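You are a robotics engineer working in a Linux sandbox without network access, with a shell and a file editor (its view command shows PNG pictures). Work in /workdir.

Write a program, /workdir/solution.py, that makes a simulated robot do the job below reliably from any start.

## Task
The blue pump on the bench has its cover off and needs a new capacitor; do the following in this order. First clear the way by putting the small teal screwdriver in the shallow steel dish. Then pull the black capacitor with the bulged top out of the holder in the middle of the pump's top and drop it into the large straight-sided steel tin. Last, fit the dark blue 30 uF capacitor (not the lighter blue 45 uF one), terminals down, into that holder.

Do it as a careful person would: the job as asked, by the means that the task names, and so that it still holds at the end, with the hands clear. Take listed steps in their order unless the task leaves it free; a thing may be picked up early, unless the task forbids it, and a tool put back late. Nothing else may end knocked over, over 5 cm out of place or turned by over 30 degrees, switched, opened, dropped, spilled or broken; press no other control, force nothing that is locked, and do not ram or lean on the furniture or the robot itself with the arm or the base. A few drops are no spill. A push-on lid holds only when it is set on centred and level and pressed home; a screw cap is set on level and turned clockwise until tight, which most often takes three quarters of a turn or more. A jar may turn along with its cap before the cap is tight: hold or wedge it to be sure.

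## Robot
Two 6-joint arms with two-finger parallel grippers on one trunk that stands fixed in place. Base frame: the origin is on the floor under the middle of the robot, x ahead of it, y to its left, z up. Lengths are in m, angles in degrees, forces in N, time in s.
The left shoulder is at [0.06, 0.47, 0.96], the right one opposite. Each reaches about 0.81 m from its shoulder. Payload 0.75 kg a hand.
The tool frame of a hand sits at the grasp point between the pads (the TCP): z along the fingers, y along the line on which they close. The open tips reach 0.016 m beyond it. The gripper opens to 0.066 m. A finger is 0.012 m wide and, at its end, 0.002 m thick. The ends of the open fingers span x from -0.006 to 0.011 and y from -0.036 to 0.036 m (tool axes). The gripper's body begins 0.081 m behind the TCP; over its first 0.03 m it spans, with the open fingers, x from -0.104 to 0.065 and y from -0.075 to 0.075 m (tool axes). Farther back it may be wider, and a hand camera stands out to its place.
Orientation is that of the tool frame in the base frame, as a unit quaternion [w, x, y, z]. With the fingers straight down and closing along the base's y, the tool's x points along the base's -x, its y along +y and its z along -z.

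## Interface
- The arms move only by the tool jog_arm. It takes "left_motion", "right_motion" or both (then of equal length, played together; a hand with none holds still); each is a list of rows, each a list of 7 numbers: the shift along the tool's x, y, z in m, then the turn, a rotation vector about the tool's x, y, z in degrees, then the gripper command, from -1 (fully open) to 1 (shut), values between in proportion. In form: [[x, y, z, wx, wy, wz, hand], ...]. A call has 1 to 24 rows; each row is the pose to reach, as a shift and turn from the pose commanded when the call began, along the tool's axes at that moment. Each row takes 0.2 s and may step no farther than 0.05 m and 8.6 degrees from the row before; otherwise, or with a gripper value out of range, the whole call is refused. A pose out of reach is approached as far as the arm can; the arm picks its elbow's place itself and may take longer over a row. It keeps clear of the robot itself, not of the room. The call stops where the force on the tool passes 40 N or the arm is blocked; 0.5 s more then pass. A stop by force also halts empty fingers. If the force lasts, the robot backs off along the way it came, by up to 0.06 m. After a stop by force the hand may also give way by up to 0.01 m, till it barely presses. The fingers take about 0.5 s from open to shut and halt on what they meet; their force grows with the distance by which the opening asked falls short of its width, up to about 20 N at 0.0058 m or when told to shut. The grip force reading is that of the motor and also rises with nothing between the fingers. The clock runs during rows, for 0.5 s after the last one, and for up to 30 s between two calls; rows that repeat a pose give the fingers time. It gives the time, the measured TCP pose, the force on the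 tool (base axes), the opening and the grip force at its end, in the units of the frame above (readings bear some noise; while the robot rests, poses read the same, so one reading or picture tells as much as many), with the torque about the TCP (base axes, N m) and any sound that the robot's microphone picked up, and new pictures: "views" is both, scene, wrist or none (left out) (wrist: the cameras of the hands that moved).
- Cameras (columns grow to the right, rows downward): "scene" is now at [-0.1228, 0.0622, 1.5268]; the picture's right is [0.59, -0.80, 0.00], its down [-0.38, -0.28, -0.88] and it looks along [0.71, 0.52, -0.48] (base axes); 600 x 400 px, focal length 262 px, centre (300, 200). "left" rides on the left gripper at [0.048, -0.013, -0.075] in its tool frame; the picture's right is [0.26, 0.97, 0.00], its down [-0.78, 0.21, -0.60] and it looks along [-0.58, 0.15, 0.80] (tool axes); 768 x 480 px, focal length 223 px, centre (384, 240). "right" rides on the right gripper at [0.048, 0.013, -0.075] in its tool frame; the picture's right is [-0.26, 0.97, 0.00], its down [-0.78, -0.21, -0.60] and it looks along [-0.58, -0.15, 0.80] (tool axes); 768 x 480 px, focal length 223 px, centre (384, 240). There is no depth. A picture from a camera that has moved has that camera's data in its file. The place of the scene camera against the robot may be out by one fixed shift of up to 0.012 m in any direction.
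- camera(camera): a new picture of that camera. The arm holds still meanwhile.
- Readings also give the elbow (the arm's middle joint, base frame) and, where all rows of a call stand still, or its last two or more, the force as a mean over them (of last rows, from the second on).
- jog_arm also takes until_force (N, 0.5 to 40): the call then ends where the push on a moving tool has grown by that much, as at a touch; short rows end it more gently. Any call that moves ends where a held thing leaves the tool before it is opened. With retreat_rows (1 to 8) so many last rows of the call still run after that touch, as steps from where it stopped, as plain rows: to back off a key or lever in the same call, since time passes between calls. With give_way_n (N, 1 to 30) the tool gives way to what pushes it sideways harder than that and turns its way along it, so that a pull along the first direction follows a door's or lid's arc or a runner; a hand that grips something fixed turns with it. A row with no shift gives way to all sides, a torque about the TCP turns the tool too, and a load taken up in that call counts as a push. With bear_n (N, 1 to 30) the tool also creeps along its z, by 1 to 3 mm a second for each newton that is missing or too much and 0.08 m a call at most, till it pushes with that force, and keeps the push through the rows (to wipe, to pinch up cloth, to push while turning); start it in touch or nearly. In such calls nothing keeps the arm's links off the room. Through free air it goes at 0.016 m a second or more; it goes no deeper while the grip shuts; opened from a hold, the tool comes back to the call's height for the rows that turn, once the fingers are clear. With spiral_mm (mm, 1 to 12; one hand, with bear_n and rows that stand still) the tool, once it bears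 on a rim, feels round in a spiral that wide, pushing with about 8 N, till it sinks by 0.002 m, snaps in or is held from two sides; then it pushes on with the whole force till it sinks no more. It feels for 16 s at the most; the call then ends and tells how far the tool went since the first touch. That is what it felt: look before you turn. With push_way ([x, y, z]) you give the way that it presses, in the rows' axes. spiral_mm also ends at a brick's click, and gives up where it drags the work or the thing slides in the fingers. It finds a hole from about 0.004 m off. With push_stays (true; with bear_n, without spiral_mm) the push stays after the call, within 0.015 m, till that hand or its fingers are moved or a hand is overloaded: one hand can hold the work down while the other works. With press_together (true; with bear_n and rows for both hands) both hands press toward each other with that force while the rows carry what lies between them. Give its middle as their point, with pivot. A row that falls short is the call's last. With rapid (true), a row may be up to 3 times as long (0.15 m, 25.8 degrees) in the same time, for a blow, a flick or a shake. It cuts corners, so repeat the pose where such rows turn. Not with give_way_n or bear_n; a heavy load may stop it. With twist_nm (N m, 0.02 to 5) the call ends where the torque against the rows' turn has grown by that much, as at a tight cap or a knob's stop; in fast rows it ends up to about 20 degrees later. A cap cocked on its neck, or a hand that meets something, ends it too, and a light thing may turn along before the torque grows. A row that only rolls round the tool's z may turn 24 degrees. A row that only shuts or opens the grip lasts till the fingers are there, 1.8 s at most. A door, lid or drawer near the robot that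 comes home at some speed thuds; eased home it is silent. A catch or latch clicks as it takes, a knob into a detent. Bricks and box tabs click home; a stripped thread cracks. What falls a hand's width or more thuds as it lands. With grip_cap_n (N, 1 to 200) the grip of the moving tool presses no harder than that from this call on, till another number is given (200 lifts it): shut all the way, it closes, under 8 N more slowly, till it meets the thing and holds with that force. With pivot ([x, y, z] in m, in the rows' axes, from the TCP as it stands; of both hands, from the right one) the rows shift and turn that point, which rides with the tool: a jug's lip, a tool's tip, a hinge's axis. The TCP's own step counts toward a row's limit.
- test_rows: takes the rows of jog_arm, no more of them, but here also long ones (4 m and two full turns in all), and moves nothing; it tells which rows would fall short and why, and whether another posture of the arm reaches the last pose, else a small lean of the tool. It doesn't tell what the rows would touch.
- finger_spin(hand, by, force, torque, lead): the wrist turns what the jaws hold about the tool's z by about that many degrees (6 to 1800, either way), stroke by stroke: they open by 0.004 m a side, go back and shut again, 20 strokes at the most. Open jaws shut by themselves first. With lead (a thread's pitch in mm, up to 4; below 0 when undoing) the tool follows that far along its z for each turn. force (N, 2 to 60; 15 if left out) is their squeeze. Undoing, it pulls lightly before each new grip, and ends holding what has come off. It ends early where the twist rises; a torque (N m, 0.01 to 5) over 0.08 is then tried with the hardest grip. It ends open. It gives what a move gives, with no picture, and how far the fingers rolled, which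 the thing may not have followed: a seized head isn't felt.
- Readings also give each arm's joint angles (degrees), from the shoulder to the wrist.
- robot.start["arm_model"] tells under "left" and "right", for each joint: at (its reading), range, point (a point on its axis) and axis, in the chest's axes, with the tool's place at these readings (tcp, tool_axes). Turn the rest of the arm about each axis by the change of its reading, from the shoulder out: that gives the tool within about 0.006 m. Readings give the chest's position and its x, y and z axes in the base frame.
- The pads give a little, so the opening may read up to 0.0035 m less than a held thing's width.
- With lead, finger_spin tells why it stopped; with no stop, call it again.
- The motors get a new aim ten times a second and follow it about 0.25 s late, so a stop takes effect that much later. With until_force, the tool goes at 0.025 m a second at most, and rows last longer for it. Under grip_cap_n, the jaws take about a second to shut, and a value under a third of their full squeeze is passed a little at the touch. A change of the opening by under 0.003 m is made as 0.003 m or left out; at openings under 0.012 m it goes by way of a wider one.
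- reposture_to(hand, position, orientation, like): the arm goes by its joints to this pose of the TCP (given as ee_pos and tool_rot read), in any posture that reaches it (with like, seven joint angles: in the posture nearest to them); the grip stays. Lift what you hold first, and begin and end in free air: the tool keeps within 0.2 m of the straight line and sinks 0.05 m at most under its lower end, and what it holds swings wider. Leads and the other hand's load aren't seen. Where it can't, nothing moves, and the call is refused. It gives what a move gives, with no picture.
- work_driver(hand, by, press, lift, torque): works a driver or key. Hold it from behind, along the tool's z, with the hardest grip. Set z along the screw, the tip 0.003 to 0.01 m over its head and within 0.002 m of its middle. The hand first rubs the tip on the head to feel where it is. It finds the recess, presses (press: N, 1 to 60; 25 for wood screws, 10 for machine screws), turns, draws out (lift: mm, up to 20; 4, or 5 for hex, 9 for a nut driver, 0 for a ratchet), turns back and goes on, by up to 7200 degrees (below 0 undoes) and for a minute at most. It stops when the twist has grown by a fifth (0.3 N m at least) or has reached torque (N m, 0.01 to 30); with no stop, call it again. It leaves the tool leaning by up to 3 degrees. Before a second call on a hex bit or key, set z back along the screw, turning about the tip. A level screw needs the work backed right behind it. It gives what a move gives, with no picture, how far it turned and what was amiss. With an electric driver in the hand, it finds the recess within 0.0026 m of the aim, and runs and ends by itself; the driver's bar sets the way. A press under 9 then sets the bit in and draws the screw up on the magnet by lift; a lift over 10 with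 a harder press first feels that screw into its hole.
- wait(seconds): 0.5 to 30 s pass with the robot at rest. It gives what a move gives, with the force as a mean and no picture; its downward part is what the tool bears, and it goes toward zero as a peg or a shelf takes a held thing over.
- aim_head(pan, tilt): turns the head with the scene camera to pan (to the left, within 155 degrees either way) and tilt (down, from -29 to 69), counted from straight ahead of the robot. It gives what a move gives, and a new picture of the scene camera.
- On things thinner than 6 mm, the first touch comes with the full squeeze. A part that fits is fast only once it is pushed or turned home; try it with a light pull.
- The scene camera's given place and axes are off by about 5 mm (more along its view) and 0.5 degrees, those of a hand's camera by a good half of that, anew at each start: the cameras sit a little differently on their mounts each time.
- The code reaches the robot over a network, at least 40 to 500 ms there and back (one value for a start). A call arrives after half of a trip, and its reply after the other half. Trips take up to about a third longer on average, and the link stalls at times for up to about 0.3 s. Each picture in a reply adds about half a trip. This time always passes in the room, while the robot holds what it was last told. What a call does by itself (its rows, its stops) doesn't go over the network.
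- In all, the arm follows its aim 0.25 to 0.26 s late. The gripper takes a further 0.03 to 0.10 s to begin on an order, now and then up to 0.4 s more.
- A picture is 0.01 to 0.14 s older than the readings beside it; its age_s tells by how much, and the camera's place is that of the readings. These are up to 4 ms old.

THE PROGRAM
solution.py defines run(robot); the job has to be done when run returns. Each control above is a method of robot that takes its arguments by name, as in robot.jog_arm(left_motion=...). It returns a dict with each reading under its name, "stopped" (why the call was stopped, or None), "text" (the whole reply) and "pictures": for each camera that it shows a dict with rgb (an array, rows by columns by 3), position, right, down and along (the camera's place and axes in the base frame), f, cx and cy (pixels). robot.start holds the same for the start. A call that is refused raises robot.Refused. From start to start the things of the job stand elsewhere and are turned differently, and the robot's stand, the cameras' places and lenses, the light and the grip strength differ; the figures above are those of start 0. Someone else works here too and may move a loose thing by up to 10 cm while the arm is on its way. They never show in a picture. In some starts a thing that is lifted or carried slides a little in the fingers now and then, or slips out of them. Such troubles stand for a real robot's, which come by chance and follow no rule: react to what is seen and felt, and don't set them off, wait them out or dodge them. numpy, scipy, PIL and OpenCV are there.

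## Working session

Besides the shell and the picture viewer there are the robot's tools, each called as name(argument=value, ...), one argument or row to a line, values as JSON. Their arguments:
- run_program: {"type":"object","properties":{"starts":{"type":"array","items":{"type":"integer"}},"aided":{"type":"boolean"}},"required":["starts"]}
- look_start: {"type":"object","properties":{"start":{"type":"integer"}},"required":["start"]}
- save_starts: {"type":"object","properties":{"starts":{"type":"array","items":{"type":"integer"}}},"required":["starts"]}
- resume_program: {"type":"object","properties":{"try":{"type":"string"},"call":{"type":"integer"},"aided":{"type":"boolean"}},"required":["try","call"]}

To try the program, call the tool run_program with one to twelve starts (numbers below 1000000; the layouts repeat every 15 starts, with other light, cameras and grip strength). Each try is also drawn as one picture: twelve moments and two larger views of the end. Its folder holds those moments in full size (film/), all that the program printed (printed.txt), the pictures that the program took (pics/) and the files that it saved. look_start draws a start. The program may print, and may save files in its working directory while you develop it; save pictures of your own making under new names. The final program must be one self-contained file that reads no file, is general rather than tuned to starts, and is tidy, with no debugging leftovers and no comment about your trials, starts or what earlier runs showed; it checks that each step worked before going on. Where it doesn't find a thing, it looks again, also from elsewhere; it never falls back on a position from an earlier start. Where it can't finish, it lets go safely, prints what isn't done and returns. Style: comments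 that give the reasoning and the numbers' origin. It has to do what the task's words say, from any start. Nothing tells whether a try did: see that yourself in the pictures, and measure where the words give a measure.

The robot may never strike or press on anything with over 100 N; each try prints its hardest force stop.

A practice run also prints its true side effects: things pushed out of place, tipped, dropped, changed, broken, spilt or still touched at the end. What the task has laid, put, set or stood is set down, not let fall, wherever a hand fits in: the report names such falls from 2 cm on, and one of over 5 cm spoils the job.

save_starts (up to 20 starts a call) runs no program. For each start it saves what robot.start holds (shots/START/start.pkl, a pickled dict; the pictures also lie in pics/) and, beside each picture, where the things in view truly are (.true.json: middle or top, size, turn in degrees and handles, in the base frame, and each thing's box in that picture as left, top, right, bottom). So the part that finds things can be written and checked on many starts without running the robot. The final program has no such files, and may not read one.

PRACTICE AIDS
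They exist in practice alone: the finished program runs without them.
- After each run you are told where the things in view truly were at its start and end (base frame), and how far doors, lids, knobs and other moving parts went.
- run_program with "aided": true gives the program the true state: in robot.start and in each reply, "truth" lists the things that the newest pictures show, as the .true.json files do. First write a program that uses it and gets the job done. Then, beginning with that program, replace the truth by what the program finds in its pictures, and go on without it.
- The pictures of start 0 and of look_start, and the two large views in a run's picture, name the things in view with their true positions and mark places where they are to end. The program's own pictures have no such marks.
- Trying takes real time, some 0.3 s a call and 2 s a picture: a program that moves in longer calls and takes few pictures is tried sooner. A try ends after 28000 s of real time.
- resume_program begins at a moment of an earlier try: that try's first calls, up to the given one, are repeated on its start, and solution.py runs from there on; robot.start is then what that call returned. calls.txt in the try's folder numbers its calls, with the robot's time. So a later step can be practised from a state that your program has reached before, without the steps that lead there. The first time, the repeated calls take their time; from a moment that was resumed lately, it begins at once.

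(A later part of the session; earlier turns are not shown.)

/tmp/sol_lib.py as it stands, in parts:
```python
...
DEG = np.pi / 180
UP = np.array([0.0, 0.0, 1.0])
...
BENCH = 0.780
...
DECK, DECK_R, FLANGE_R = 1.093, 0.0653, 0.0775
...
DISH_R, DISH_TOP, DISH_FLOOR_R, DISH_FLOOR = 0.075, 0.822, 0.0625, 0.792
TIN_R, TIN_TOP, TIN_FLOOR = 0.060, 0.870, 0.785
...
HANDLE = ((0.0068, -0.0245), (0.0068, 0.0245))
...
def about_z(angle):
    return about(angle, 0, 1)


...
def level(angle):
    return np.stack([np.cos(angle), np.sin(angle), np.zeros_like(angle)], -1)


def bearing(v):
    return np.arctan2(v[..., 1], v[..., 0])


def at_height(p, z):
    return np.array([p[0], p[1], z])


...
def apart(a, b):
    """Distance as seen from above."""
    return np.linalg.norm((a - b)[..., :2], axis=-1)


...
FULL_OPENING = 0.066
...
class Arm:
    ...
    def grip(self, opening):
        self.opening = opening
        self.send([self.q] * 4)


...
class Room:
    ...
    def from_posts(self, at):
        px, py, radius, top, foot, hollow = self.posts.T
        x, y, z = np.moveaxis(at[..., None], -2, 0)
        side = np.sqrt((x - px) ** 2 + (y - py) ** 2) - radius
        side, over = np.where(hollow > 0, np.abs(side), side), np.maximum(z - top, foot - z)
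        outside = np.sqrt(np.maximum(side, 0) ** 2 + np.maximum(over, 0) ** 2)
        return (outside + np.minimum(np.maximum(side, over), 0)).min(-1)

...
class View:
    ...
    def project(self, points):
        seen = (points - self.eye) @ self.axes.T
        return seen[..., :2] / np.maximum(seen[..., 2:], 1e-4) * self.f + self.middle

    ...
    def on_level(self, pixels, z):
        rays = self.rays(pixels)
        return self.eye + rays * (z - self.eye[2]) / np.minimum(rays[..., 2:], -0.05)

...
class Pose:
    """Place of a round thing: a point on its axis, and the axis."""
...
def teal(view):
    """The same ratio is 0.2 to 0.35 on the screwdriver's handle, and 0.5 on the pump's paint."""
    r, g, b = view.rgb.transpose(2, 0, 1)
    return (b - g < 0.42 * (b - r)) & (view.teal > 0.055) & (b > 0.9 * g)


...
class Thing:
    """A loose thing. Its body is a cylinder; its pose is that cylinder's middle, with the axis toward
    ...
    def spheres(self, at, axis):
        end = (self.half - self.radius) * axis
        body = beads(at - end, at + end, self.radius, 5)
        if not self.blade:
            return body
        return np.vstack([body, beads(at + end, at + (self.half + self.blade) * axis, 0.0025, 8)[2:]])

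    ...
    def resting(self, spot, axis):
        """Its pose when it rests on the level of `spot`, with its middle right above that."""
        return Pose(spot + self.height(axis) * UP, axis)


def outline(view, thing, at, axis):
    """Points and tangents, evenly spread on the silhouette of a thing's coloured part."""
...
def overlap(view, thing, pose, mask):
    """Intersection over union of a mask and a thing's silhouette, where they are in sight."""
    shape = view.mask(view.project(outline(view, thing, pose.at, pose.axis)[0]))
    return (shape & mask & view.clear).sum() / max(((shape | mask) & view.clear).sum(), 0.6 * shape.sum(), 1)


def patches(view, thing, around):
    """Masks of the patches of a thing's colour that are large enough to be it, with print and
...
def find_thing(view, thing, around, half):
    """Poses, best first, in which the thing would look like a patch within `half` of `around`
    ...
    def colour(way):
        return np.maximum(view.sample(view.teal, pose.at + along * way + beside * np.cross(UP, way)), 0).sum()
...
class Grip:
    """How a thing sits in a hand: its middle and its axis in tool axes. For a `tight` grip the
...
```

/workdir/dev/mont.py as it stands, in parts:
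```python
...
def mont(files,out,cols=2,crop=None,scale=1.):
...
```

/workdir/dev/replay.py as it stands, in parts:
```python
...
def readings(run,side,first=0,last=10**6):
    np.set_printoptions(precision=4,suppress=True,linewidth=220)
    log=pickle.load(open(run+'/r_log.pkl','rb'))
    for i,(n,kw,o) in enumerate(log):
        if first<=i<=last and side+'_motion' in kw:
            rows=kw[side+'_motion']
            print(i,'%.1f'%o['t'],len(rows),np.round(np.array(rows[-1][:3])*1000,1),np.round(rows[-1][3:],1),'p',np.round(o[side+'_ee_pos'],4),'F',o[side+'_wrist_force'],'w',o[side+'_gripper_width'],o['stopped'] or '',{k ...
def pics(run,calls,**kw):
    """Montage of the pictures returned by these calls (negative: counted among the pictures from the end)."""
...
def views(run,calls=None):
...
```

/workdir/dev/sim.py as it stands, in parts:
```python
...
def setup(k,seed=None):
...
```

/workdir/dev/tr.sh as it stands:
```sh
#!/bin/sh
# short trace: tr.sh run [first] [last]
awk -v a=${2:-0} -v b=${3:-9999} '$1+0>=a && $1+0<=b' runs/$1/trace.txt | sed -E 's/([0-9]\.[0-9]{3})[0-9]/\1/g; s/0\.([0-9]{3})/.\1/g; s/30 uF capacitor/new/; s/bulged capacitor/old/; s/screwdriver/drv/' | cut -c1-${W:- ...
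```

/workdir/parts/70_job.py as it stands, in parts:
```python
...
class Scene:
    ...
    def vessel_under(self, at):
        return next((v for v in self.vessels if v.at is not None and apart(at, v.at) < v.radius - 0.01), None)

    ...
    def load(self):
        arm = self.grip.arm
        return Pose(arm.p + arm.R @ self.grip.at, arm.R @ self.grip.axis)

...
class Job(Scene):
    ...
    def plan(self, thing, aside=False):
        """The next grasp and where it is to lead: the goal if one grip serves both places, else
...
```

```bash
cd /workdir && W=190 dev/tr.sh 022_start14 0 60; echo; W=190 dev/tr.sh 022_start4 0 75
```

```text
1 pump (0.80 [.550 .020 1.093] [.000 .000 1.000])
2 survey dish (0.64 [.456 -.166 .812] [.000 .000 1.000])
2 survey tin (0.64 [.449 -.347 .880] [.000 .000 1.000])
2 new ((0.95 [.588 -.269 .821] [.000 .000 1.000]) (0.92 [.618 -.281 .800] [-.939 .342 .000]))
5 deck 0.71 [.568 .027 1.089] [.011 -.002 .999] [.000 .000 .000 .000 .000 .000]
5 in vessel drv 0.00
5 drv ((0.86 [.546 -.021 1.099] [1.000 .000 .000]) (0.56 [.797 -.235 .786] [.965 .258 .000]) (0.24 [.598 -.051 1.099] [-.906 .422 .000]))
5 drv 3 (0.86 [.546 -.021 1.099] [1.000 .000 .000])
5 plan 4.29 3.54 0.75 right 128.00  True [.456 -.166 .792] 0.00 -48.00
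9 deck 0.69 [.580 .016 1.096] [-.076 .090 .993] [.000 .000 .000 .000 .000 .000]
9 drv ((0.85 [.540 -.014 1.099] [1.000 .000 .000]))
9 drv 1 (0.85 [.540 -.014 1.099] [1.000 .000 .000])
9 plan 4.20 3.44 0.76 right 128.00  True [.456 -.166 .792] 0.00 -48.00
11 deck 0.75 [.563 .036 1.095] [-.007 -.005 1.000] [-0.0 -0.1 -0.4 4.6 -0.1 2.8]
11 drv ((0.88 [.538 -.012 1.099] [1.000 .000 .000]) (0.04 [.487 .097 .786] [-.087 .996 .000]))
11 drv 2 (0.88 [.538 -.012 1.099] [1.000 .000 .000])
14 deck 0.76 [.563 .037 1.093] [-.007 -.001 1.000] [-0.0 0.1 -0.4 4.7 -0.1 2.8]
14 drv ((0.91 [.536 -.009 1.099] [1.000 .000 .000]) (0.32 [.455 .088 .786] [-.258 .965 .000]) (0.08 [.473 .096 .786] [.866 .500 .000]))
14 drv 3 (0.91 [.536 -.009 1.099] [1.000 .000 .000])
18 trouble the right arm was stopped in row 3 (right hand): the held thing left the tool; the commanded pose is now the measured one
20 plan 4.32 3.51 0.81 right 128.00  True [.456 -.166 .792] 0.00 -30.00
22 deck 0.66 [.562 .037 1.093] [.001 .005 1.000] [-0.0 0.1 -0.5 5.3 -0.1 2.1]
22 drv ((0.85 [.539 .008 1.099] [.965 .258 .000]) (0.14 [.507 .115 .786] [.422 .906 .000]))
22 drv 2 (0.85 [.539 .008 1.099] [.965 .258 .000])
22 plan 4.29 3.14 1.14 right 124.00  True [.456 -.166 .792] 0.00 -42.00
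24 deck 0.78 [.560 .040 1.093] [-.000 .004 1.000] [-0.0 0.1 -0.5 5.3 -0.3 2.1]
24 drv ((0.87 [.537 .010 1.099] [.965 .258 .000]))
24 drv 1 (0.87 [.537 .010 1.099] [.965 .258 .000])
26 deck 0.73 [.560 .041 1.093] [.000 .004 1.000] [-0.1 0.2 -0.5 5.5 -0.4 2.0]
26 drv ((0.88 [.536 .011 1.099] [.965 .258 .000]) (0.22 [.491 -.034 .786] [-.766 .642 .000]) (0.09 [.471 -.016 .786] [-.906 .422 .000]))
26 drv 3 (0.88 [.536 .011 1.099] [.965 .258 .000])
30 trouble the right arm was stopped in row 3 (right hand): the held thing left the tool; the commanded pose is now the measured one
32 plan 4.32 3.18 1.15 right 124.00  True [.456 -.166 .792] 0.00 -18.00
34 deck 0.67 [.561 .041 1.092] [-.001 .001 1.000] [-0.1 0.2 -0.5 5.7 -0.5 1.7]
34 drv ((0.86 [.545 .018 1.099] [-.866 .500 .000]) (0.12 [.544 .133 .786] [.707 .707 .000]) (0.08 [.485 .002 1.099] [.422 .906 .000]))
34 drv 3 (0.86 [.545 .018 1.099] [-.866 .500 .000])
34 trouble no way is found to move the drv
38 deck 0.69 [.570 .027 1.092] [-.002 -.001 1.000] [-.000 -.052 -.175 .436 -.298 .010]
38 in vessel drv 0.00
38 drv ((0.81 [.553 .003 1.099] [-.819 .573 .000]) (0.66 [.797 -.243 .786] [.906 .422 .000]) (0.22 [.604 -.039 1.099] [-.939 .342 .000]))
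38 drv 3 (0.81 [.553 .003 1.099] [-.819 .573 .000])
38 trouble no way is found to move the drv
42 deck 0.69 [.570 .027 1.093] [-.003 .003 1.000] [.000 -.069 -.247 .290 -.229 .067]
42 in vessel drv 0.00
42 drv ((0.62 [.797 -.241 .786] [.906 .422 .000]) (0.21 [.599 -.043 1.099] [-.939 .342 .000]) (0.20 [.686 -.124 .786] [-.984 .173 .000]))
42 drv 3 (0.62 [.797 -.241 .786] [.906 .422 .000])
42 trouble no way is found to move the drv
46 deck 0.69 [.570 .027 1.093] [-.000 .002 1.000] [-.000 -.091 -.276 .231 -.128 .173]
46 in vessel drv 0.00
46 drv ((0.58 [.794 -.240 .786] [.766 .642 .000]) (0.24 [.600 -.043 1.099] [-.906 .422 .000]) (0.25 [.533 -.203 .786] [-.087 .996 .000]))
46 drv 3 (0.58 [.794 -.240 .786] [.766 .642 .000])
51 deck 0.66 [.568 .025 1.091] [-.007 -.008 .999] [-.001 -.089 -.274 .210 -.111 .237]
51 in vessel drv 0.00
51 drv ((0.70 [.278 -.598 .786] [.087 .996 .000]) (0.34 [.593 -.185 .786] [-.906 .422 .000]) (0.03 [.282 .206 .786] [.422 .906 .000]))
51 drv 3 (0.70 [.278 -.598 .786] [.087 .996 .000])
51 plan 2.07 1.11 0.96 right -16.00  True [.456 -.166 .792] 0.00 -18.00
55 drv ((0.27 [.330 -.608 .786] [.000 1.000 .000]))
55 drv 1 (0.27 [.330 -.608 .786] [.000 1.000 .000])
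55 trouble the drv is not where it was
cpu 77

1 pump (0.83 [.540 .270 1.093] [.000 .000 1.000])
2 survey dish (0.63 [.426 .069 .832] [.000 .000 1.000])
2 survey tin (0.75 [.478 -.145 .860] [.000 .000 1.000])
2 new ((0.92 [.593 .127 .800] [.996 .087 .000]) (0.87 [.569 .123 .821] [.000 .000 1.000]))
5 deck 0.76 [.559 .262 1.087] [.019 .025 .999] [.000 .000 .000 .000 .000 .000]
5 in vessel drv 0.00
5 drv ((0.88 [.538 .222 1.099] [1.000 .000 .000]) (0.25 [.646 .125 .786] [1.000 .000 .000]) (0.13 [.216 .496 .786] [-.707 .707 .000]))
5 drv 3 (0.88 [.538 .222 1.099] [1.000 .000 .000])
5 plan 1.55 1.23 0.32 left 140.00  True [.426 .069 .792] 0.00 30.00
7 deck 0.81 [.565 .270 1.089] [.021 -.006 .999] [-.002 -.102 -.341 1.456 -.033 .788]
7 drv ((0.86 [.543 .232 1.099] [1.000 .000 .000]))
7 drv 1 (0.86 [.543 .232 1.099] [1.000 .000 .000])
7 plan 1.48 1.15 0.34 left 144.00  True [.426 .069 .792] 0.00 -18.00
9 deck 0.82 [.567 .282 1.095] [.003 .007 1.000] [-0.0 -0.2 -0.2 3.4 0.5 -1.8]
9 drv ((0.91 [.545 .232 1.099] [1.000 .000 .000]) (0.12 [.635 .211 .786] [-.906 .422 .000]))
9 drv 2 (0.91 [.545 .232 1.099] [1.000 .000 .000])
11 deck 0.84 [.568 .282 1.093] [-.002 .009 1.000] [-0.0 0.0 0.0 3.5 0.0 -1.8]
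11 drv ((0.86 [.597 .237 1.099] [1.000 .000 .000]) (0.23 [.585 .372 1.099] [.573 .819 .000]))
11 drv 2 (0.86 [.597 .237 1.099] [1.000 .000 .000])
11 trouble the drv has moved
12 plan 4.34 3.56 0.77 left 128.00  True [.426 .069 .792] 0.00 30.00
14 deck 0.78 [.569 .281 1.089] [.008 -.011 .999] [-0.0 0.1 0.0 3.6 0.1 -1.8]
14 drv ((0.88 [.600 .240 1.099] [1.000 .000 .000]))
14 drv 1 (0.88 [.600 .240 1.099] [1.000 .000 .000])
14 plan 4.53 3.72 0.81 left 128.00  True [.426 .069 .792] 0.00 18.00
17 deck 0.81 [.568 .284 1.094] [-.000 .008 1.000] [-0.0 -0.2 0.4 4.4 0.2 -2.6]
17 drv ((0.49 [.607 .230 1.099] [-.939 .342 .000]) (0.52 [.507 .336 1.099] [.866 .500 .000]) (0.46 [.624 .337 1.099] [-.766 .642 .000]))
17 drv 3 (0.52 [.507 .336 1.099] [.866 .500 .000])
17 trouble the drv is not where it was
22 deck 0.78 [.569 .285 1.091] [-.010 -.003 .999] [-0.0 -0.1 0.5 4.2 -0.1 -2.4]
22 in vessel drv 0.00
22 drv ((0.87 [.600 .238 1.099] [1.000 .000 .000]) (0.22 [.752 .147 .786] [.819 .573 .000]) (0.12 [.236 .488 .786] [-.642 .766 .000]))
22 drv 3 (0.87 [.600 .238 1.099] [1.000 .000 .000])
22 plan 4.48 3.65 0.83 left 128.00  True [.426 .069 .792] 0.00 -12.00
24 deck 0.81 [.570 .281 1.092] [.000 -.006 1.000] [-0.0 -0.1 0.3 4.0 -0.2 -2.2]
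24 drv ((0.88 [.601 .237 1.099] [1.000 .000 .000]))
24 drv 1 (0.88 [.601 .237 1.099] [1.000 .000 .000])
24 plan 4.67 3.87 0.79 left 128.00  True [.426 .069 .792] 0.00 12.00
28 deck 0.79 [.569 .282 1.094] [-.000 .011 .999] [-0.0 -0.1 0.3 4.1 -0.1 -2.4]
28 drv ((0.53 [.560 .211 1.099] [1.000 .000 .000]) (0.49 [.607 .229 1.099] [-.939 .342 .000]) (0.46 [.625 .335 1.099] [-.642 .766 .000]))
28 drv 3 (0.53 [.560 .211 1.099] [1.000 .000 .000])
28 trouble the drv is not where it was
33 deck 0.77 [.569 .283 1.092] [-.013 -.001 .999] [-0.0 -0.1 0.4 4.0 -0.3 -2.2]
33 in vessel drv 0.00
33 drv ((0.23 [.752 .149 .786] [.939 .342 .000]) (0.14 [.234 .489 .786] [.500 .866 .000]))
33 drv 2 (0.23 [.752 .149 .786] [.939 .342 .000])
38 deck 0.75 [.569 .285 1.094] [-.018 .018 .999] [0.0 -0.1 0.3 4.0 -0.2 -2.2]
38 in vessel drv 0.00
38 drv ((0.22 [.726 .102 .786] [-.996 .087 .000]) (0.08 [.241 .514 .786] [-.573 .819 .000]))
38 drv 2 (0.22 [.726 .102 .786] [-.996 .087 .000])
43 deck 0.76 [.569 .283 1.092] [-.014 -.012 .999] [-0.0 0.1 0.0 4.2 0.2 -2.4]
43 in vessel drv 0.00
43 drv ((0.24 [.758 .187 .786] [.906 .422 .000]) (0.05 [.252 .384 .786] [.342 .939 .000]))
43 drv 2 (0.24 [.758 .187 .786] [.906 .422 .000])
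43 trouble the search did not find the drv
47 deck 0.78 [.569 .284 1.093] [-.009 -.002 .999] [-0.0 0.0 -0.1 4.3 0.3 -2.6]
47 in vessel drv 0.00
47 drv ((0.87 [.600 .239 1.099] [1.000 .000 .000]) (0.23 [.758 .150 .786] [.996 .087 .000]) (0.15 [.230 .485 .786] [-.707 .707 .000]))
47 drv 3 (0.87 [.600 .239 1.099] [1.000 .000 .000])
47 plan 4.84 4.05 0.79 left 128.00  True [.426 .069 .792] 0.00 12.00
49 deck 0.79 [.569 .283 1.092] [-.002 -.005 1.000] [-0.0 0.1 -0.1 4.2 0.4 -2.7]
49 drv ((0.88 [.600 .240 1.099] [1.000 .000 .000]))
49 drv 1 (0.88 [.600 .240 1.099] [1.000 .000 .000])
49 plan 4.95 4.13 0.82 left 128.00  True [.426 .069 .792] 0.00 36.00
52 deck 0.80 [.569 .284 1.094] [-.000 .011 .999] [-0.0 0.0 -0.1 4.3 0.4 -2.7]
52 drv ((0.49 [.607 .231 1.099] [-.939 .342 .000]) (0.45 [.623 .338 1.099] [-.819 .573 .000]) (0.44 [.513 .215 1.099] [.642 .766 .000]))
52 drv 3 (0.49 [.607 .231 1.099] [-.939 .342 .000])
52 trouble the drv is not where it was
57 deck 0.77 [.568 .284 1.092] [-.008 .002 1.000] [-0.0 0.0 0.1 4.1 0.3 -2.6]
57 in vessel drv 0.00
57 drv ((0.87 [.600 .239 1.099] [1.000 .000 .000]) (0.23 [.752 .152 .786] [.939 .342 .000]) (0.13 [.230 .487 .786] [-.766 .642 .000]))
57 drv 3 (0.87 [.600 .239 1.099] [1.000 .000 .000])
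57 plan 4.81 4.04 0.77 left 128.00  True [.426 .069 .792] 0.00 30.00
59 deck 0.80 [.569 .283 1.092] [.002 -.002 1.000] [0.0 0.1 -0.1 4.1 0.3 -2.6]
59 drv ((0.87 [.600 .239 1.099] [1.000 .000 .000]))
59 drv 1 (0.87 [.600 .239 1.099] [1.000 .000 .000])
59 plan 4.90 3.80 1.10 left 132.00 tight True [.426 .069 .792] 0.00 6.00
62 deck 0.76 [.568 .284 1.094] [.002 .015 .999] [0.0 0.0 -0.1 4.2 0.3 -2.6]
62 drv ((0.88 [.598 .239 1.099] [1.000 .000 .000]) (0.07 [.631 .337 1.099] [.573 .819 .000]) (0.05 [.481 .232 .786] [.342 .939 .000]))
62 drv 3 (0.88 [.598 .239 1.099] [1.000 .000 .000])
64 deck 0.78 [.569 .284 1.092] [.008 .010 .999] [-0.0 0.1 0.1 4.2 0.2 -2.5]
64 drv ((0.88 [.598 .240 1.099] [1.000 .000 .000]))
64 drv 1 (0.88 [.598 .240 1.099] [1.000 .000 .000])
72 slid 0.00
72 plan 0.67 None 0.67 left 132.00  True [.426 .069 .792] 0.00 24.00
75 dish 0.36 0.69 [.440 .091 .825]
75 plan 0.60 None 0.60 left 132.00  True [.441 .091 .792] 0.00 18.00
cpu 53
```

```bash
cd /workdir && python3 -c "
from dev.replay import *
pics('runs/022_start14',[9,14,22,26,34,42],cols=3,crop=(184,60,584,360),scale=1.3)
readings('runs/022_start14','right',13,32)
" && cp pics/m.png pics/m1.png && python3 -c "
from dev.replay import *
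pics('runs/022_start4',[14,17,28,33,38,64],cols=3,crop=(184,60,584,360),scale=1.3)"
```

```text
13 40.4 1 [ 2.3  0.2 -1. ] [ 0.1 -0.2  0.1  0. ] p [ 0.528  -0.0277  1.1187] F [-15.9, -18.9, -9.3] w 0.0321  
15 44.9 1 [-0.2 -0.7  9.7] [-0.5  0.4  0.1  0. ] p [ 0.5354 -0.0246  1.1142] F [-15.6, -19.8, -10.3] w 0.0321  
16 45.9 1 [  4.   -3.  -10.6] [1.1 1.3 0.3 0. ] p [ 0.5351 -0.0233  1.1099] F [16.0, 20.5, 9.1] w 0.0319  
17 47.8 4 [0. 0. 0.] [0. 0. 0. 1.] p [ 0.5327 -0.021   1.1104] F [14.9, 21.1, 9.2] w 0.0127  
18 49.8 3 [14.8 -3.7 -4.3] [-1.1 -1.  -0.1  1. ] p [ 0.5337 -0.022   1.1379] F [-13.7, -16.1, -12.2] w 0.0 stopped in row 3 (right hand): the held thing left the tool; the commanded pose is now the measured one 
19 51.7 4 [0. 0. 0.] [0. 0. 0. 0.] p [ 0.5342 -0.0226  1.1386] F [-0.6, -1.0, -0.3] w 0.0321  
20 53.5 5 [ 19.1   1.7 -60.8] [-0.2  0.5  0.2  0. ] p [ 0.5032 -0.0367  1.1743] F [15.0, 17.6, 7.6] w 0.0321  
21 55.3 2 [ -0.1   8.2 -54. ] [ 0.   0.3  0.9 -1. ] p [ 0.4639 -0.0632  1.2077] F [12.8, 16.0, 9.9] w 0.0659  
23 62.0 4 [-29.1 -16.9  89.9] [  3.4   0.8 -21.9   0. ] p [ 0.5061 -0.0253  1.1509] F [-11.2, -13.1, -5.2] w 0.0321  
25 65.6 4 [-12.4  -6.6  38.5] [-0.1 -0.  -0.6  0. ] p [ 0.5253 -0.0097  1.1171] F [-15.4, -18.2, -8.1] w 0.0321  
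27 70.5 2 [ 0.3 -0.6 11.7] [-0.4 -0.5  0.5  0. ] p [ 0.5343 -0.0032  1.1117] F [-17.5, -20.8, -10.8] w 0.0321  
28 71.5 1 [  7.3   4.1 -10.7] [0.2 1.5 0.3 0. ] p [ 0.5351 -0.0032  1.1045] F [16.7, 23.0, 7.3] w 0.0321  
29 73.4 4 [0. 0. 0.] [0. 0. 0. 1.] p [ 0.5363 -0.005   1.1047] F [16.5, 21.8, 5.5] w 0.0127  
30 75.6 3 [14.4  1.7 -3.9] [-0.6 -1.5  0.1  1. ] p [ 0.5353 -0.008   1.1418] F [-11.5, -15.3, -8.9] w 0.0 stopped in row 3 (right hand): the held thing left the tool; the commanded pose is now the measured one 
31 77.4 4 [0. 0. 0.] [0. 0. 0. 0.] p [ 0.5361 -0.0082  1.1408] F [2.2, 1.3, 3.2] w 0.0321  
32 79.3 5 [ 15.7   7.2 -59. ] [-0.2  0.3  0.3  0. ] p [ 0.506  -0.0246  1.1736] F [16.5, 20.1, 10.7] w 0.0321  
```

View /workdir/pics/m1.png

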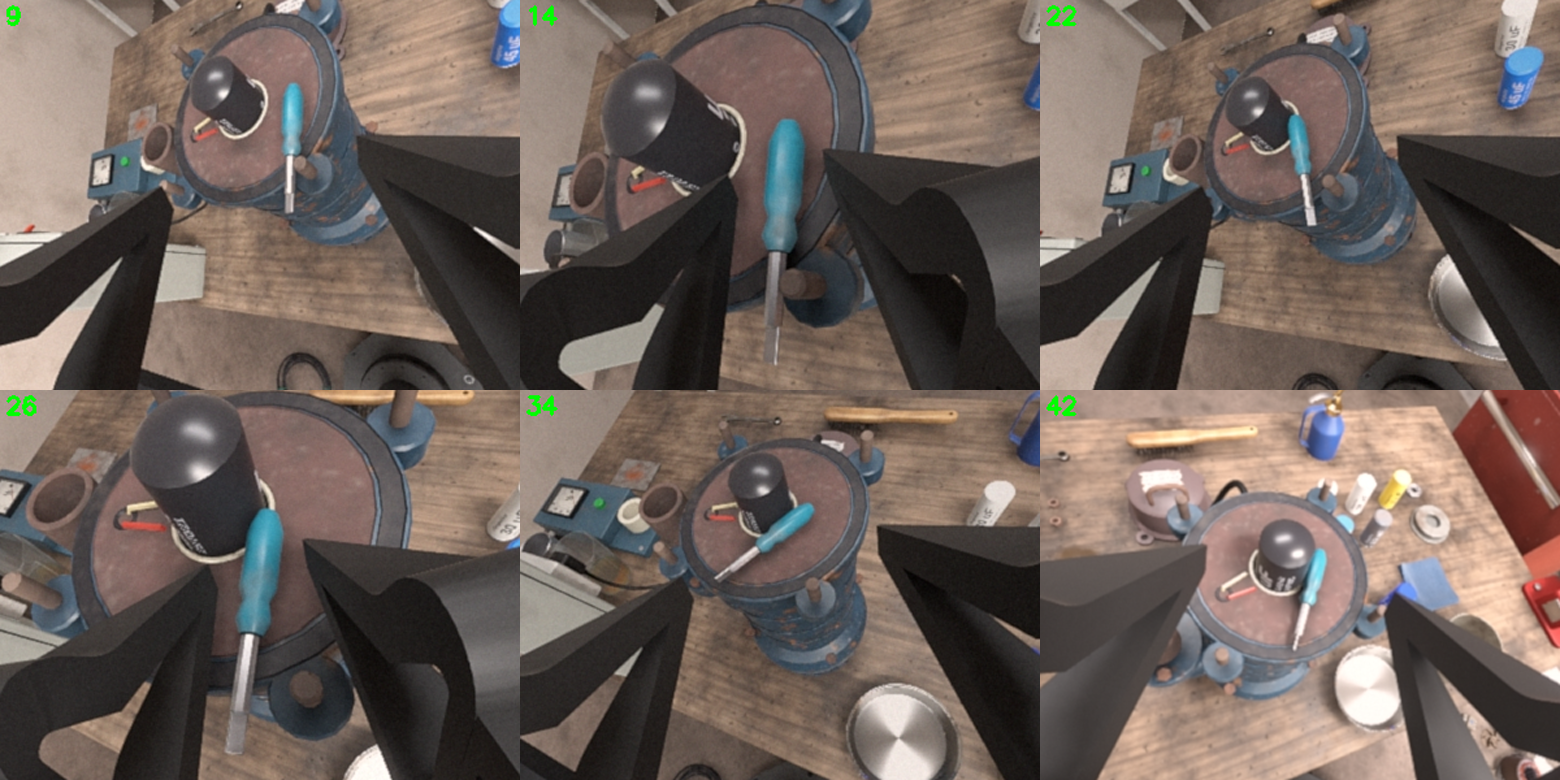

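View /workdir/pics/m.png

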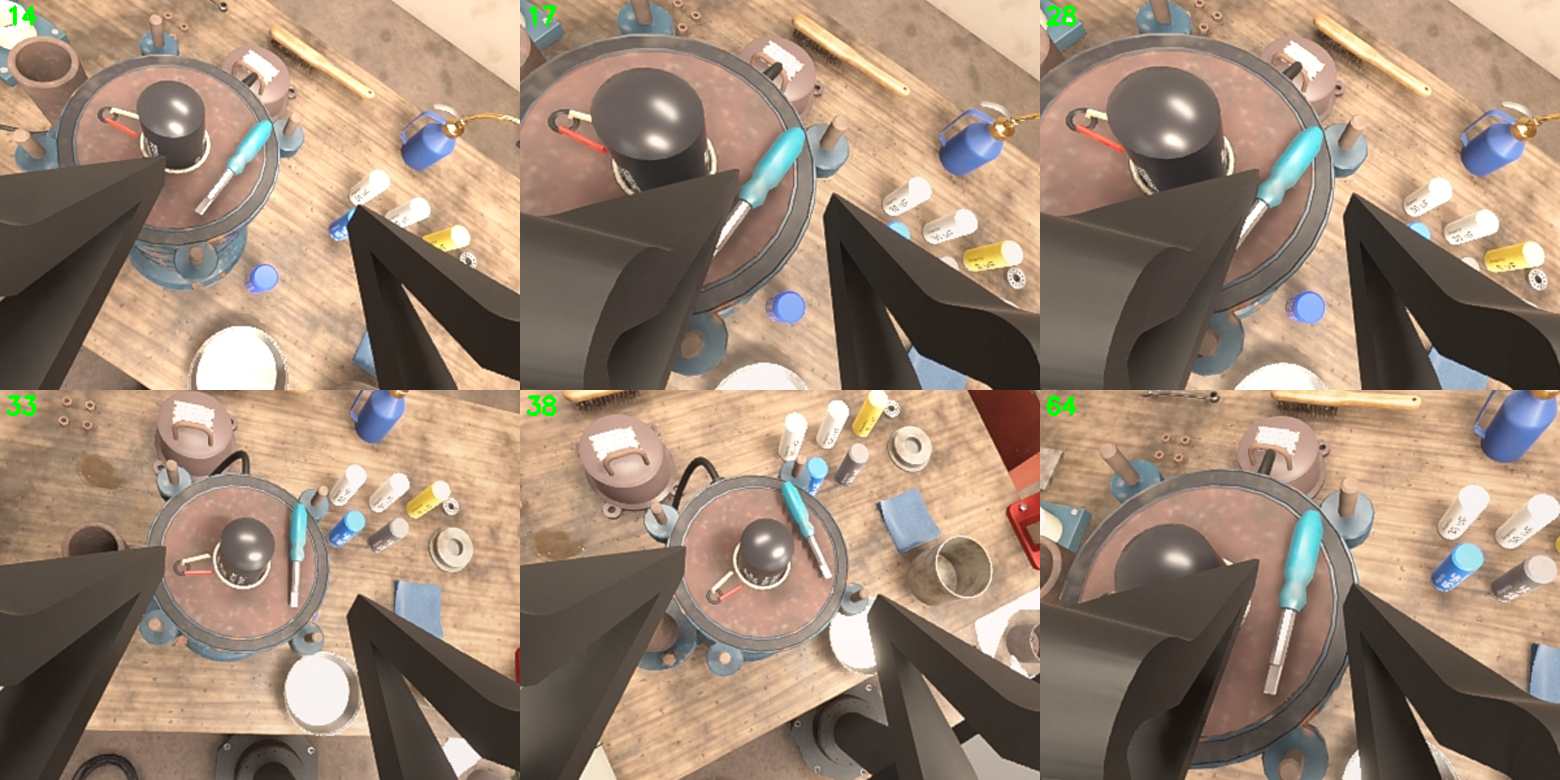

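```bash
cd /workdir && cat > dev/t40.py <<'EOF'
from dev.replay import *
ims=[]
for v in views('runs/022_start4',[17,33,38]):
    m=teal(v)&(v.clear>0); a=np.clip(v.rgb,0,255).astype(np.uint8); t=np.clip(v.teal*1200,0,255).astype(np.uint8)
    ims+=[a,np.dstack([t*m,t*m,t])]
mont(ims,'/workdir/pics/m.png',cols=2,crop=(184,60,584,300),scale=1.5)
EOF
python3 -m dev.t40
```

```text
(no output)
```

View /workdir/pics/m.png

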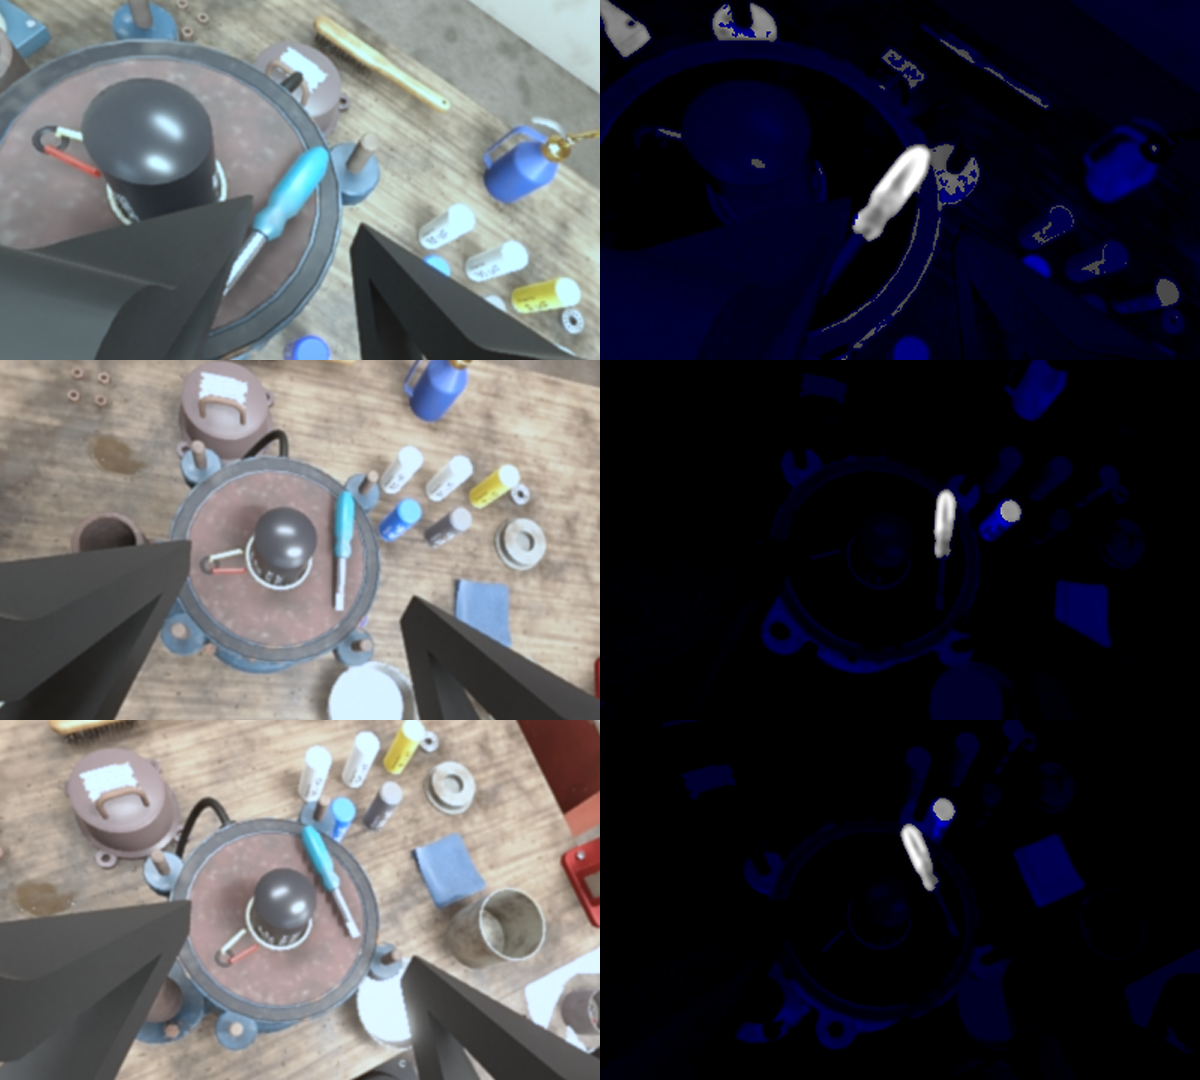

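```bash
cd /workdir && cat > dev/t41.py <<'EOF'
import pickle,glob,cv2,numpy as np
np.set_printoptions(precision=0,suppress=True,linewidth=250)
for run in sorted(glob.glob('runs/022*'))+sorted(glob.glob('runs/021*')):
    log=pickle.load(open(run+'/r_log.pkl','rb'))
    for side in ('left','right'):
        G=[]
        for n,kw,o in log:
            if side in (o.get('pictures') or {}):
                rgb=cv2.GaussianBlur(np.asarray(o['pictures'][side]['rgb'],np.float32),(0,0),.7)
                low=rgb[-70:].reshape(-1,3); g=low[low.sum(1)<=np.percentile(low.sum(1),70)].mean(0)+1
                G.append(g)
        G=np.array(G)
        if len(G)>3:
            x=np.log(G[:,0]/G[:,2])*100
            print(run[5:],side[0],'lum %d'%np.median(G),x[:30].astype(int))
EOF
python3 dev/t41.py
```

```text
022_start10 l lum 46 [38 26 27 25 26 25 25 24 28 24 27 27 26 24 23 28 30 30 33 27 31 30 29 28 28 29 28 26 27 27]
022_start13 l lum 58 [14  3  2  3  4  5  1  3  5  6  3  0  0  4  5  1  3  4 10 -2 -5  2 -6  1  9  4  0  0  0  0]
022_start14 l lum 51 [21 15 15 14 14 16 14 16 14 14 16 15 14 14 14 14 14 16 14 16 14 16 15]
022_start14 r lum 38 [23 14 14 15 14 14 13 12 16 17 13 14]
022_start4 l lum 58 [31 26 25 26 27 30 38 27 31 37 27 25 29 26 31 37 26 31 29 27 23 39 28 32 29 30 31 30 24 25]
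022_start8 l lum 53 [26 13 14 14 16 21 20 16 23 14 21 18 28  8  8 13 25  7 -7 -5 18 17 17 17 16 17 16 16 16 16]
022_start9 l lum 45 [33 30 24 27 28 29 25 28 32 33 36 32 26 27 23 28 32 30 25 27 26 29 31 32 38 33 23 23 23 23]
021_start0 l lum 51 [15  3  0  0  0  0 -2 -1  1  1  3  4  0  0  0 -1  5  2  7  0  4  4  4  4  4  4  4  3  3  0]
021_start10 l lum 48 [38 25 25 25 25 25 26 23 23 19 38 25 25 24 25 26 24 25 25 24 25 25 24 25 25 24 25 25 23 25]
021_start11 l lum 50 [29 17 18 18 19 18 17 17 18 18 19 17 17 11 12  8 25 21 14 12 24 20 14 12 22 21 21 21 21 21]
021_start12 l lum 50 [20 11 10 10 11 13 13 14 14 15 11 12 12 11 10 11 11 11 12 13 14 11 10 12 11  9  9  9  9 10]
021_start12 r lum 53 [15  9  7  9  7 14 12 23]
021_start13 l lum 56 [14  1  2  3  4  5 16  1  3  6  0  2  4 10 -1 -1  2 -6  1 -9  5  8  1  2  3  6  5  8 -8  0]
021_start4 l lum 50 [31 27 26 27 26 29 29 28 26 32 29 32 30 30 31 29 33 25 26 27 28 29 22 22 34 26 28 27 26 30]
021_start8 l lum 48 [26 13 15 14 12 12 13 19 12 12 12 13 19 12 12 12 13 18 12 12]
021_start9 l lum 40 [33 29 27 28 29 29 34 30 33 30 34 33 30 28 26 28]
```

```bash
cd /workdir && cat > /tmp/e2.py <<'EOF'
from dev.ed import sub
sub('40','''            # The grey fingers fill most of the lowest rows, and so give the colour cast away.
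''','''            # The grey fingers fill most of the lowest rows, and so give the camera's colour cast
            # away. They also mirror what is near, hence the median over its pictures.
''')
sub('40','''            self.rgb *= grey.mean() / grey
''','''            arm.casts.append(grey / grey.mean())
            self.rgb /= np.median(arm.casts, 0)
''')
sub('20','''        self.opening = FULL_OPENING
        self.read''','''        self.opening, self.casts = FULL_OPENING, []
        self.read''')
sub('50','''    glare filled in."""
    scale = view.f / np.linalg.norm(around - view.eye)
    gap = int(0.12 * thing.radius * scale) * 2 + 1
    mask = cv2.morphologyEx(thing.colour(view) & view.clear, cv2.MORPH_CLOSE, np.ones((gap, gap), np.uint8))
    count, labels, stats, _ = cv2.connectedComponentsWithStats(mask)
    least = max(0.2 * (thing.radius * scale) ** 2 * np.pi, 5)
    return [view.mask(view.pixels[labels == k]) for k in range(1, count) if stats[k, 4] >= least]
''','''    glare filled in. As a patch may run into a fainter neighbour, its stronger part is offered too."""
    scale = view.f / np.linalg.norm(around - view.eye)
    gap, least = int(0.12 * thing.radius * scale) * 2 + 1, max(0.2 * (thing.radius * scale) ** 2 * np.pi, 5)

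    def parts(mask):
        mask = cv2.morphologyEx(mask & view.clear, cv2.MORPH_CLOSE, np.ones((gap, gap), np.uint8))
        count, labels, stats, _ = cv2.connectedComponentsWithStats(mask)
        return [labels == k for k in range(1, count) if stats[k, 4] >= least]

    strength, whole = getattr(view, thing.image), parts(thing.colour(view))
    cores = [core for part in whole for core in parts(part & (strength > np.percentile(strength[part], (10, 90)).mean()))]
    return [view.mask(view.pixels[part]) for part in whole + cores]
''')
EOF
PYTHONPATH=. python3 /tmp/e2.py; cat > dev/t40.py <<'EOF'
from dev.replay import *
import time
drv=Thing("screwdriver", 0.0068, 0.0245, HANDLE, teal, "teal", 0.06, 55 * DEG, None, blade=0.040)
for v in views('runs/022_start4',[17,28,33,38,52]):
    t=time.time(); print(v.i,fmt(find_thing(v,drv,np.array([.6,.24,DECK]),.14)[:3]),time.time()-t)
EOF
python3 -m dev.t40
```

```text
17 ((0.62 [0.5899 0.2256 1.0998] [-0.9848 0.1736 0.0000]) (0.57 [0.5941 0.2178 1.0998] [-0.9397 0.3420 0.0000]) (0.50 [0.5065 0.3206 1.0998] [0.8660 0.5000 0.0000])) 2.0899205207824707
28 ((0.62 [0.5906 0.2253 1.0998] [-0.9848 0.1736 0.0000]) (0.57 [0.5945 0.2172 1.0998] [-0.8660 0.5000 0.0000]) (0.51 [0.5509 0.2021 1.0998] [-0.9848 0.1736 0.0000])) 3.0709879398345947
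33 ((0.71 [0.5926 0.2147 1.0998] [-0.9848 0.1736 0.0000]) (0.66 [0.5900 0.2179 1.0998] [-0.9848 0.1736 0.0000]) (0.57 [0.4867 0.2818 1.0998] [0.1736 0.9848 0.0000])) 3.0094282627105713
38 ((0.85 [0.5958 0.2122 1.0998] [-0.9962 0.0872 0.0000]) (0.67 [0.5987 0.2130 1.0998] [-0.9962 0.0872 0.0000]) (0.33 [0.6242 0.1733 1.0998] [0.9063 0.4226 0.0000])) 0.5554072856903076
52 ((0.63 [0.5900 0.2258 1.0998] [-0.9659 0.2588 0.0000]) (0.57 [0.5015 0.1797 1.0998] [-0.8192 0.5736 0.0000]) (0.57 [0.5945 0.2181 1.0998] [-0.9063 0.4226 0.0000])) 2.7973952293395996
```

```bash
cd /workdir && cat > /tmp/e2.py <<'EOF'
from dev.ed import sub
sub('50','''    lying = list(level(np.arange(36) * np.pi / 36))
    found = []
    for mask in patches(view, thing, around):
        middle = view.pixels[mask > 0].mean(0)
        if apart(view.on_level(middle, around[2] + thing.radius), around) > half:
            continue
        for axes in [lying] + [[UP]] * (not thing.blade):
            poses = [thing.resting(around, axis) for axis in axes]
            for pose in poses:
                pose.at = view.on_level(middle, pose.at[2])
                # The near end looms larger, so the silhouette's middle is not the thing's.
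                shape = view.mask(view.project(outline(view, thing, pose.at, pose.axis)[0]))
                pose.at = view.on_level(2 * middle - view.pixels[shape > 0].mean(0), pose.at[2])
                pose.fit = overlap(view, thing, pose, mask)
            found.append(max(poses, key=lambda pose: pose.fit))
    return sorted(found, key=lambda pose: -pose.fit)
''','''    def match(mask, middle, axis):
        height = around[2] + thing.height(axis)
        # The near end looms larger, so the silhouette's middle is not the thing's.
        shape = cv2.moments(view.project(outline(view, thing, view.on_level(middle, height), axis)[0]).astype(np.float32))
        at = view.on_level(2 * middle - np.array([shape["m10"], shape["m01"]]) / (shape["m00"] + 1e-9), height)
        return Pose(at, axis, overlap(view, thing, Pose(at, axis), mask))

    found = []
    for mask in patches(view, thing, around):
        middle = view.pixels[mask > 0].mean(0)
        if apart(view.on_level(middle, around[2] + thing.radius), around) < half:
            heading = max(np.arange(6) * 30 * DEG, key=lambda heading: match(mask, middle, level(heading)).fit)
            found.append(max((match(mask, middle, axis) for axis in level(heading + np.arange(-16, 17, 4) * DEG)),
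                             key=lambda pose: pose.fit))
            found += [] if thing.blade else [match(mask, middle, UP)]
    return sorted(found, key=lambda pose: -pose.fit)
''')
sub('60','''    """How a thing sits in a hand: its middle and its axis in tool axes. For a `tight` grip the
    fingers come in with only 4 mm to spare on each side."""
    arm: Arm
    at: np.ndarray
    axis: np.ndarray
    tight: bool = False
''','''    """How a thing sits in a hand: its middle and its axis in tool axes. For a `tight` grip the
    fingers come in with only 4 mm to spare on each side."""
    arm: Arm
    at: np.ndarray
    axis: np.ndarray
    tight: bool = False
    cost: float = 0.0
''')
sub('60','''    what it lies on."""
    pitches = np.arange(-180, 180, 4) * DEG
    holds = [0.0] if thing.blade else [0.071 - thing.half] + [-0.02] * thing.pose.lies
    return [Grip(arm, [0.002, 0, 0.012 if thing.blade else 0.009 if tight else 0.003] - hold * axis, axis, tight)
            for axis in np.c_[np.cos(pitches), 0 * pitches, -np.sin(pitches)] for hold in holds for tight in (False, True)]
''','''    what it lies on; where its middle is hemmed in, its ends or the shaft will do."""
    if thing.blade:
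        holds = {0.0: 0.0, 0.017: 1.0, -0.014: 1.2, 0.036: 1.6}
    else:
        holds = {0.071 - thing.half: 0.0, **({-0.02: 0.0} if thing.pose.lies else {})}
    pitches = np.arange(-180, 180, 4) * DEG
    return [Grip(arm, [0.002, 0, 0.012 if thing.blade else 0.009 if tight else 0.003] - hold * axis, axis, tight, cost + 0.6 * tight)
            for axis in np.c_[np.cos(pitches), 0 * pitches, -np.sin(pitches)]
            for hold, cost in holds.items() for tight in (False, True)]
''')
sub('60',''' + 0.6 * grip.tight
''',''' + grip.cost / 2
''')
sub('60','''cost + 0.6 * tight)''','''cost + 1.2 * tight)''')
EOF
PYTHONPATH=. python3 /tmp/e2.py; python3 -m dev.t40; cat > dev/mc.py <<'EOF'
"""Random resting poses: is there a plan?  mc.py what n layouts..."""
from dev.sim import *
what,n=sys.argv[1],int(sys.argv[2]); rng=np.random.default_rng(1)
def sample(job):
    th={'d':job.driver,'o':job.old,'n':job.new}[what[0]]
    if th is not job.driver: job.driver.pose=job.driver.resting(at_height(job.dish.at,DISH_FLOOR),level(np.array(0.)))
    if th is job.new: job.old.pose=job.old.resting(at_height(job.tin.at,TIN_FLOOR),UP)
    room=job.room(without=th)
    while True:
        ax=level(np.array(rng.uniform(-np.pi,np.pi)))
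        if what[1]=='d': at=job.deck+np.r_[rng.uniform(-.07,.07,2),0]; ok=apart(at+.008*ax*bool(th.blade),job.deck)<.07
        elif what[1]=='s': at=at_height(job.dish.at,DISH_FLOOR)+np.r_[rng.uniform(-.06,.06,2),0]; ok=job.vessel_under(at) is job.dish
        else: at=at_height(job.deck+about_z(job.yaw)@[rng.uniform(-.2,.1),rng.uniform(-.4,.15),0],BENCH); ok=job.vessel_under(at) is None and apart(at,job.deck)>.09
        p=th.resting(at,ax); sp=th.spheres(p.at,p.axis)
        g=(room.from_posts(sp[:,:3]+.0005*UP)-sp[:,3]).min()
        if ok and g>-.0001: th.pose=p; return th,(room.from_posts(sp[:,:3]+.012*UP)-sp[:,3]).min()
tot=bad=0
for k in map(int,sys.argv[3:]):
    for i in range(n):
        job,r=setup(k); th,g=sample(job); p=th.pose; t=time.process_time(); loc=about_z(-job.yaw)@(p.at-job.deck); head='%d uv %s hd %d gap %d'%(k,np.round(loc[:2]*1000).astype(int),(bearing(p.axis)-job.yaw+np.pi)%(2*np.pi)/DEG-180,g*1e3)
        tot+=1
        try:
            take,put=job.plan(th); g=take.grip
            if os.environ.get('V'): print(head,g.arm.side[0],'hold %.3f'%(-(g.at-[.002,0,.012])@g.axis),'tight'*g.tight,'pitch %d'%(np.arcsin(-take.R[2,2])/DEG),'%.1f+%.1f'%(take.cost,put.cost),'' if put.site.final else 'relay','%.0fs'%(time.process_time()-t),flush=True)
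        except Trouble: bad+=1; print(head,'NONE %.0fs'%(time.process_time()-t),flush=True)
print(bad,'of',tot)
EOF
V=1 timeout 550 python3 -m dev.mc dd 10 14 4 8
```

```text
17 ((0.61 [0.5899 0.2256 1.0998] [0.9781 -0.2079 0.0000]) (0.57 [0.5940 0.2178 1.0998] [-0.9272 0.3746 0.0000]) (0.50 [0.5065 0.3206 1.0998] [0.8988 0.4384 0.0000])) 0.657245397567749
28 ((0.62 [0.5906 0.2252 1.0998] [0.9781 -0.2079 0.0000]) (0.57 [0.5945 0.2172 1.0998] [-0.8988 0.4384 0.0000]) (0.51 [0.5510 0.2021 1.0998] [0.9903 -0.1392 0.0000])) 0.7379710674285889
33 ((0.70 [0.5925 0.2147 1.0998] [0.9903 -0.1392 0.0000]) (0.65 [0.5899 0.2178 1.0998] [0.9903 -0.1392 0.0000]) (0.57 [0.4866 0.2817 1.0998] [0.2419 0.9703 0.0000])) 0.6869664192199707
38 ((0.86 [0.5957 0.2122 1.0998] [0.9976 -0.0698 0.0000]) (0.67 [0.5987 0.2130 1.0998] [0.9903 -0.1392 0.0000]) (0.33 [0.6242 0.1732 1.0998] [0.8660 0.5000 0.0000])) 0.14009547233581543
52 ((0.63 [0.5902 0.2258 1.0998] [0.9781 -0.2079 0.0000]) (0.57 [0.5946 0.2181 1.0998] [-0.9511 0.3090 0.0000]) (0.57 [0.5016 0.1797 1.0998] [-0.8290 0.5592 0.0000])) 0.8738675117492676
14 uv [-51 -14] hd -16 gap 5 l hold 0.000  pitch 30 2.8+3.7  2s
14 uv [-33  35] hd -106 gap 11 r hold 0.036  pitch 29 3.9+2.1  2s
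14 uv [-54  17] hd 5 gap 0 l hold -0.014  pitch 28 2.2+4.1  2s
14 uv [16 58] hd 99 gap 11 l hold 0.036  pitch 40 3.1+3.3  2s
14 uv [20 49] hd -157 gap 11 l hold 0.036  pitch 29 4.9+2.8  2s
14 uv [-34  48] hd 33 gap 11 r hold -0.014  pitch 26 4.3+4.0  2s
14 uv [ 2 35] hd 3 gap 8 l hold -0.014  pitch 33 3.4+4.4  2s
14 uv [-43  42] hd 103 gap 1 l hold 0.036  pitch 40 2.4+3.3  3s
14 uv [53 -4] hd 130 gap 11 l hold 0.036  pitch 26 4.6+2.6  1s
14 uv [-69  20] hd -81 gap 10 r hold 0.000  pitch 28 3.9+1.2  2s
4 uv [ 47 -31] hd 79 gap 9 NONE 2s
4 uv [-49  -2] hd 166 gap 5 l hold 0.000  pitch 53 0.8+0.3  1s
4 uv [24 59] hd -171 gap 7 l hold 0.000  pitch 54 1.6+0.4  1s
4 uv [54 22] hd 117 gap 11 l hold 0.036  pitch 49 2.5+1.3  2s
4 uv [ 38 -40] hd -91 gap 11 l hold 0.017  pitch 51 5.4+2.0  2s
4 uv [-45 -15] hd 68 gap 11 l hold 0.000  pitch 51 3.6+0.3  5s
4 uv [18 43] hd 132 gap 11 l hold 0.000  pitch 49 1.0+0.3  1s
4 uv [  6 -43] hd -56 gap 1 NONE 2s
4 uv [-36 -34] hd 178 gap 11 l hold 0.036  pitch 53 1.4+1.2  3s
4 uv [-34  37] hd -153 gap 11 l hold 0.036  pitch 51 1.3+1.2  1s
8 uv [-49  25] hd 26 gap 11 l hold 0.000  pitch 65 1.1+1.2  1s
8 uv [ 56 -11] hd -13 gap 11 l hold 0.000  pitch 61 2.5+1.2  4s
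8 uv [-51   8] hd 174 gap 6 l hold 0.000  pitch 53 0.7+0.4  1s
8 uv [56  2] hd 124 gap 11 l hold 0.036  pitch 44 3.9+1.7  5s
8 uv [51 32] hd 48 gap 4 l hold 0.000  pitch 61 2.4+1.2  3s
8 uv [-65  -8] hd -49 gap 11 l hold 0.000  pitch 70 1.3+0.7  2s
8 uv [  8 -49] hd -42 gap 10 l hold 0.036  pitch 65 2.3+1.2  5s
8 uv [-30 -11] hd 122 gap 4 l hold 0.017  pitch 58 2.0+0.9  5s
8 uv [-14  60] hd 79 gap 11 l hold 0.036  pitch 65 2.1+1.2  5s
8 uv [11 58] hd 134 gap 11 l hold 0.000  pitch 53 1.5+0.4  1s
2 of 30
```

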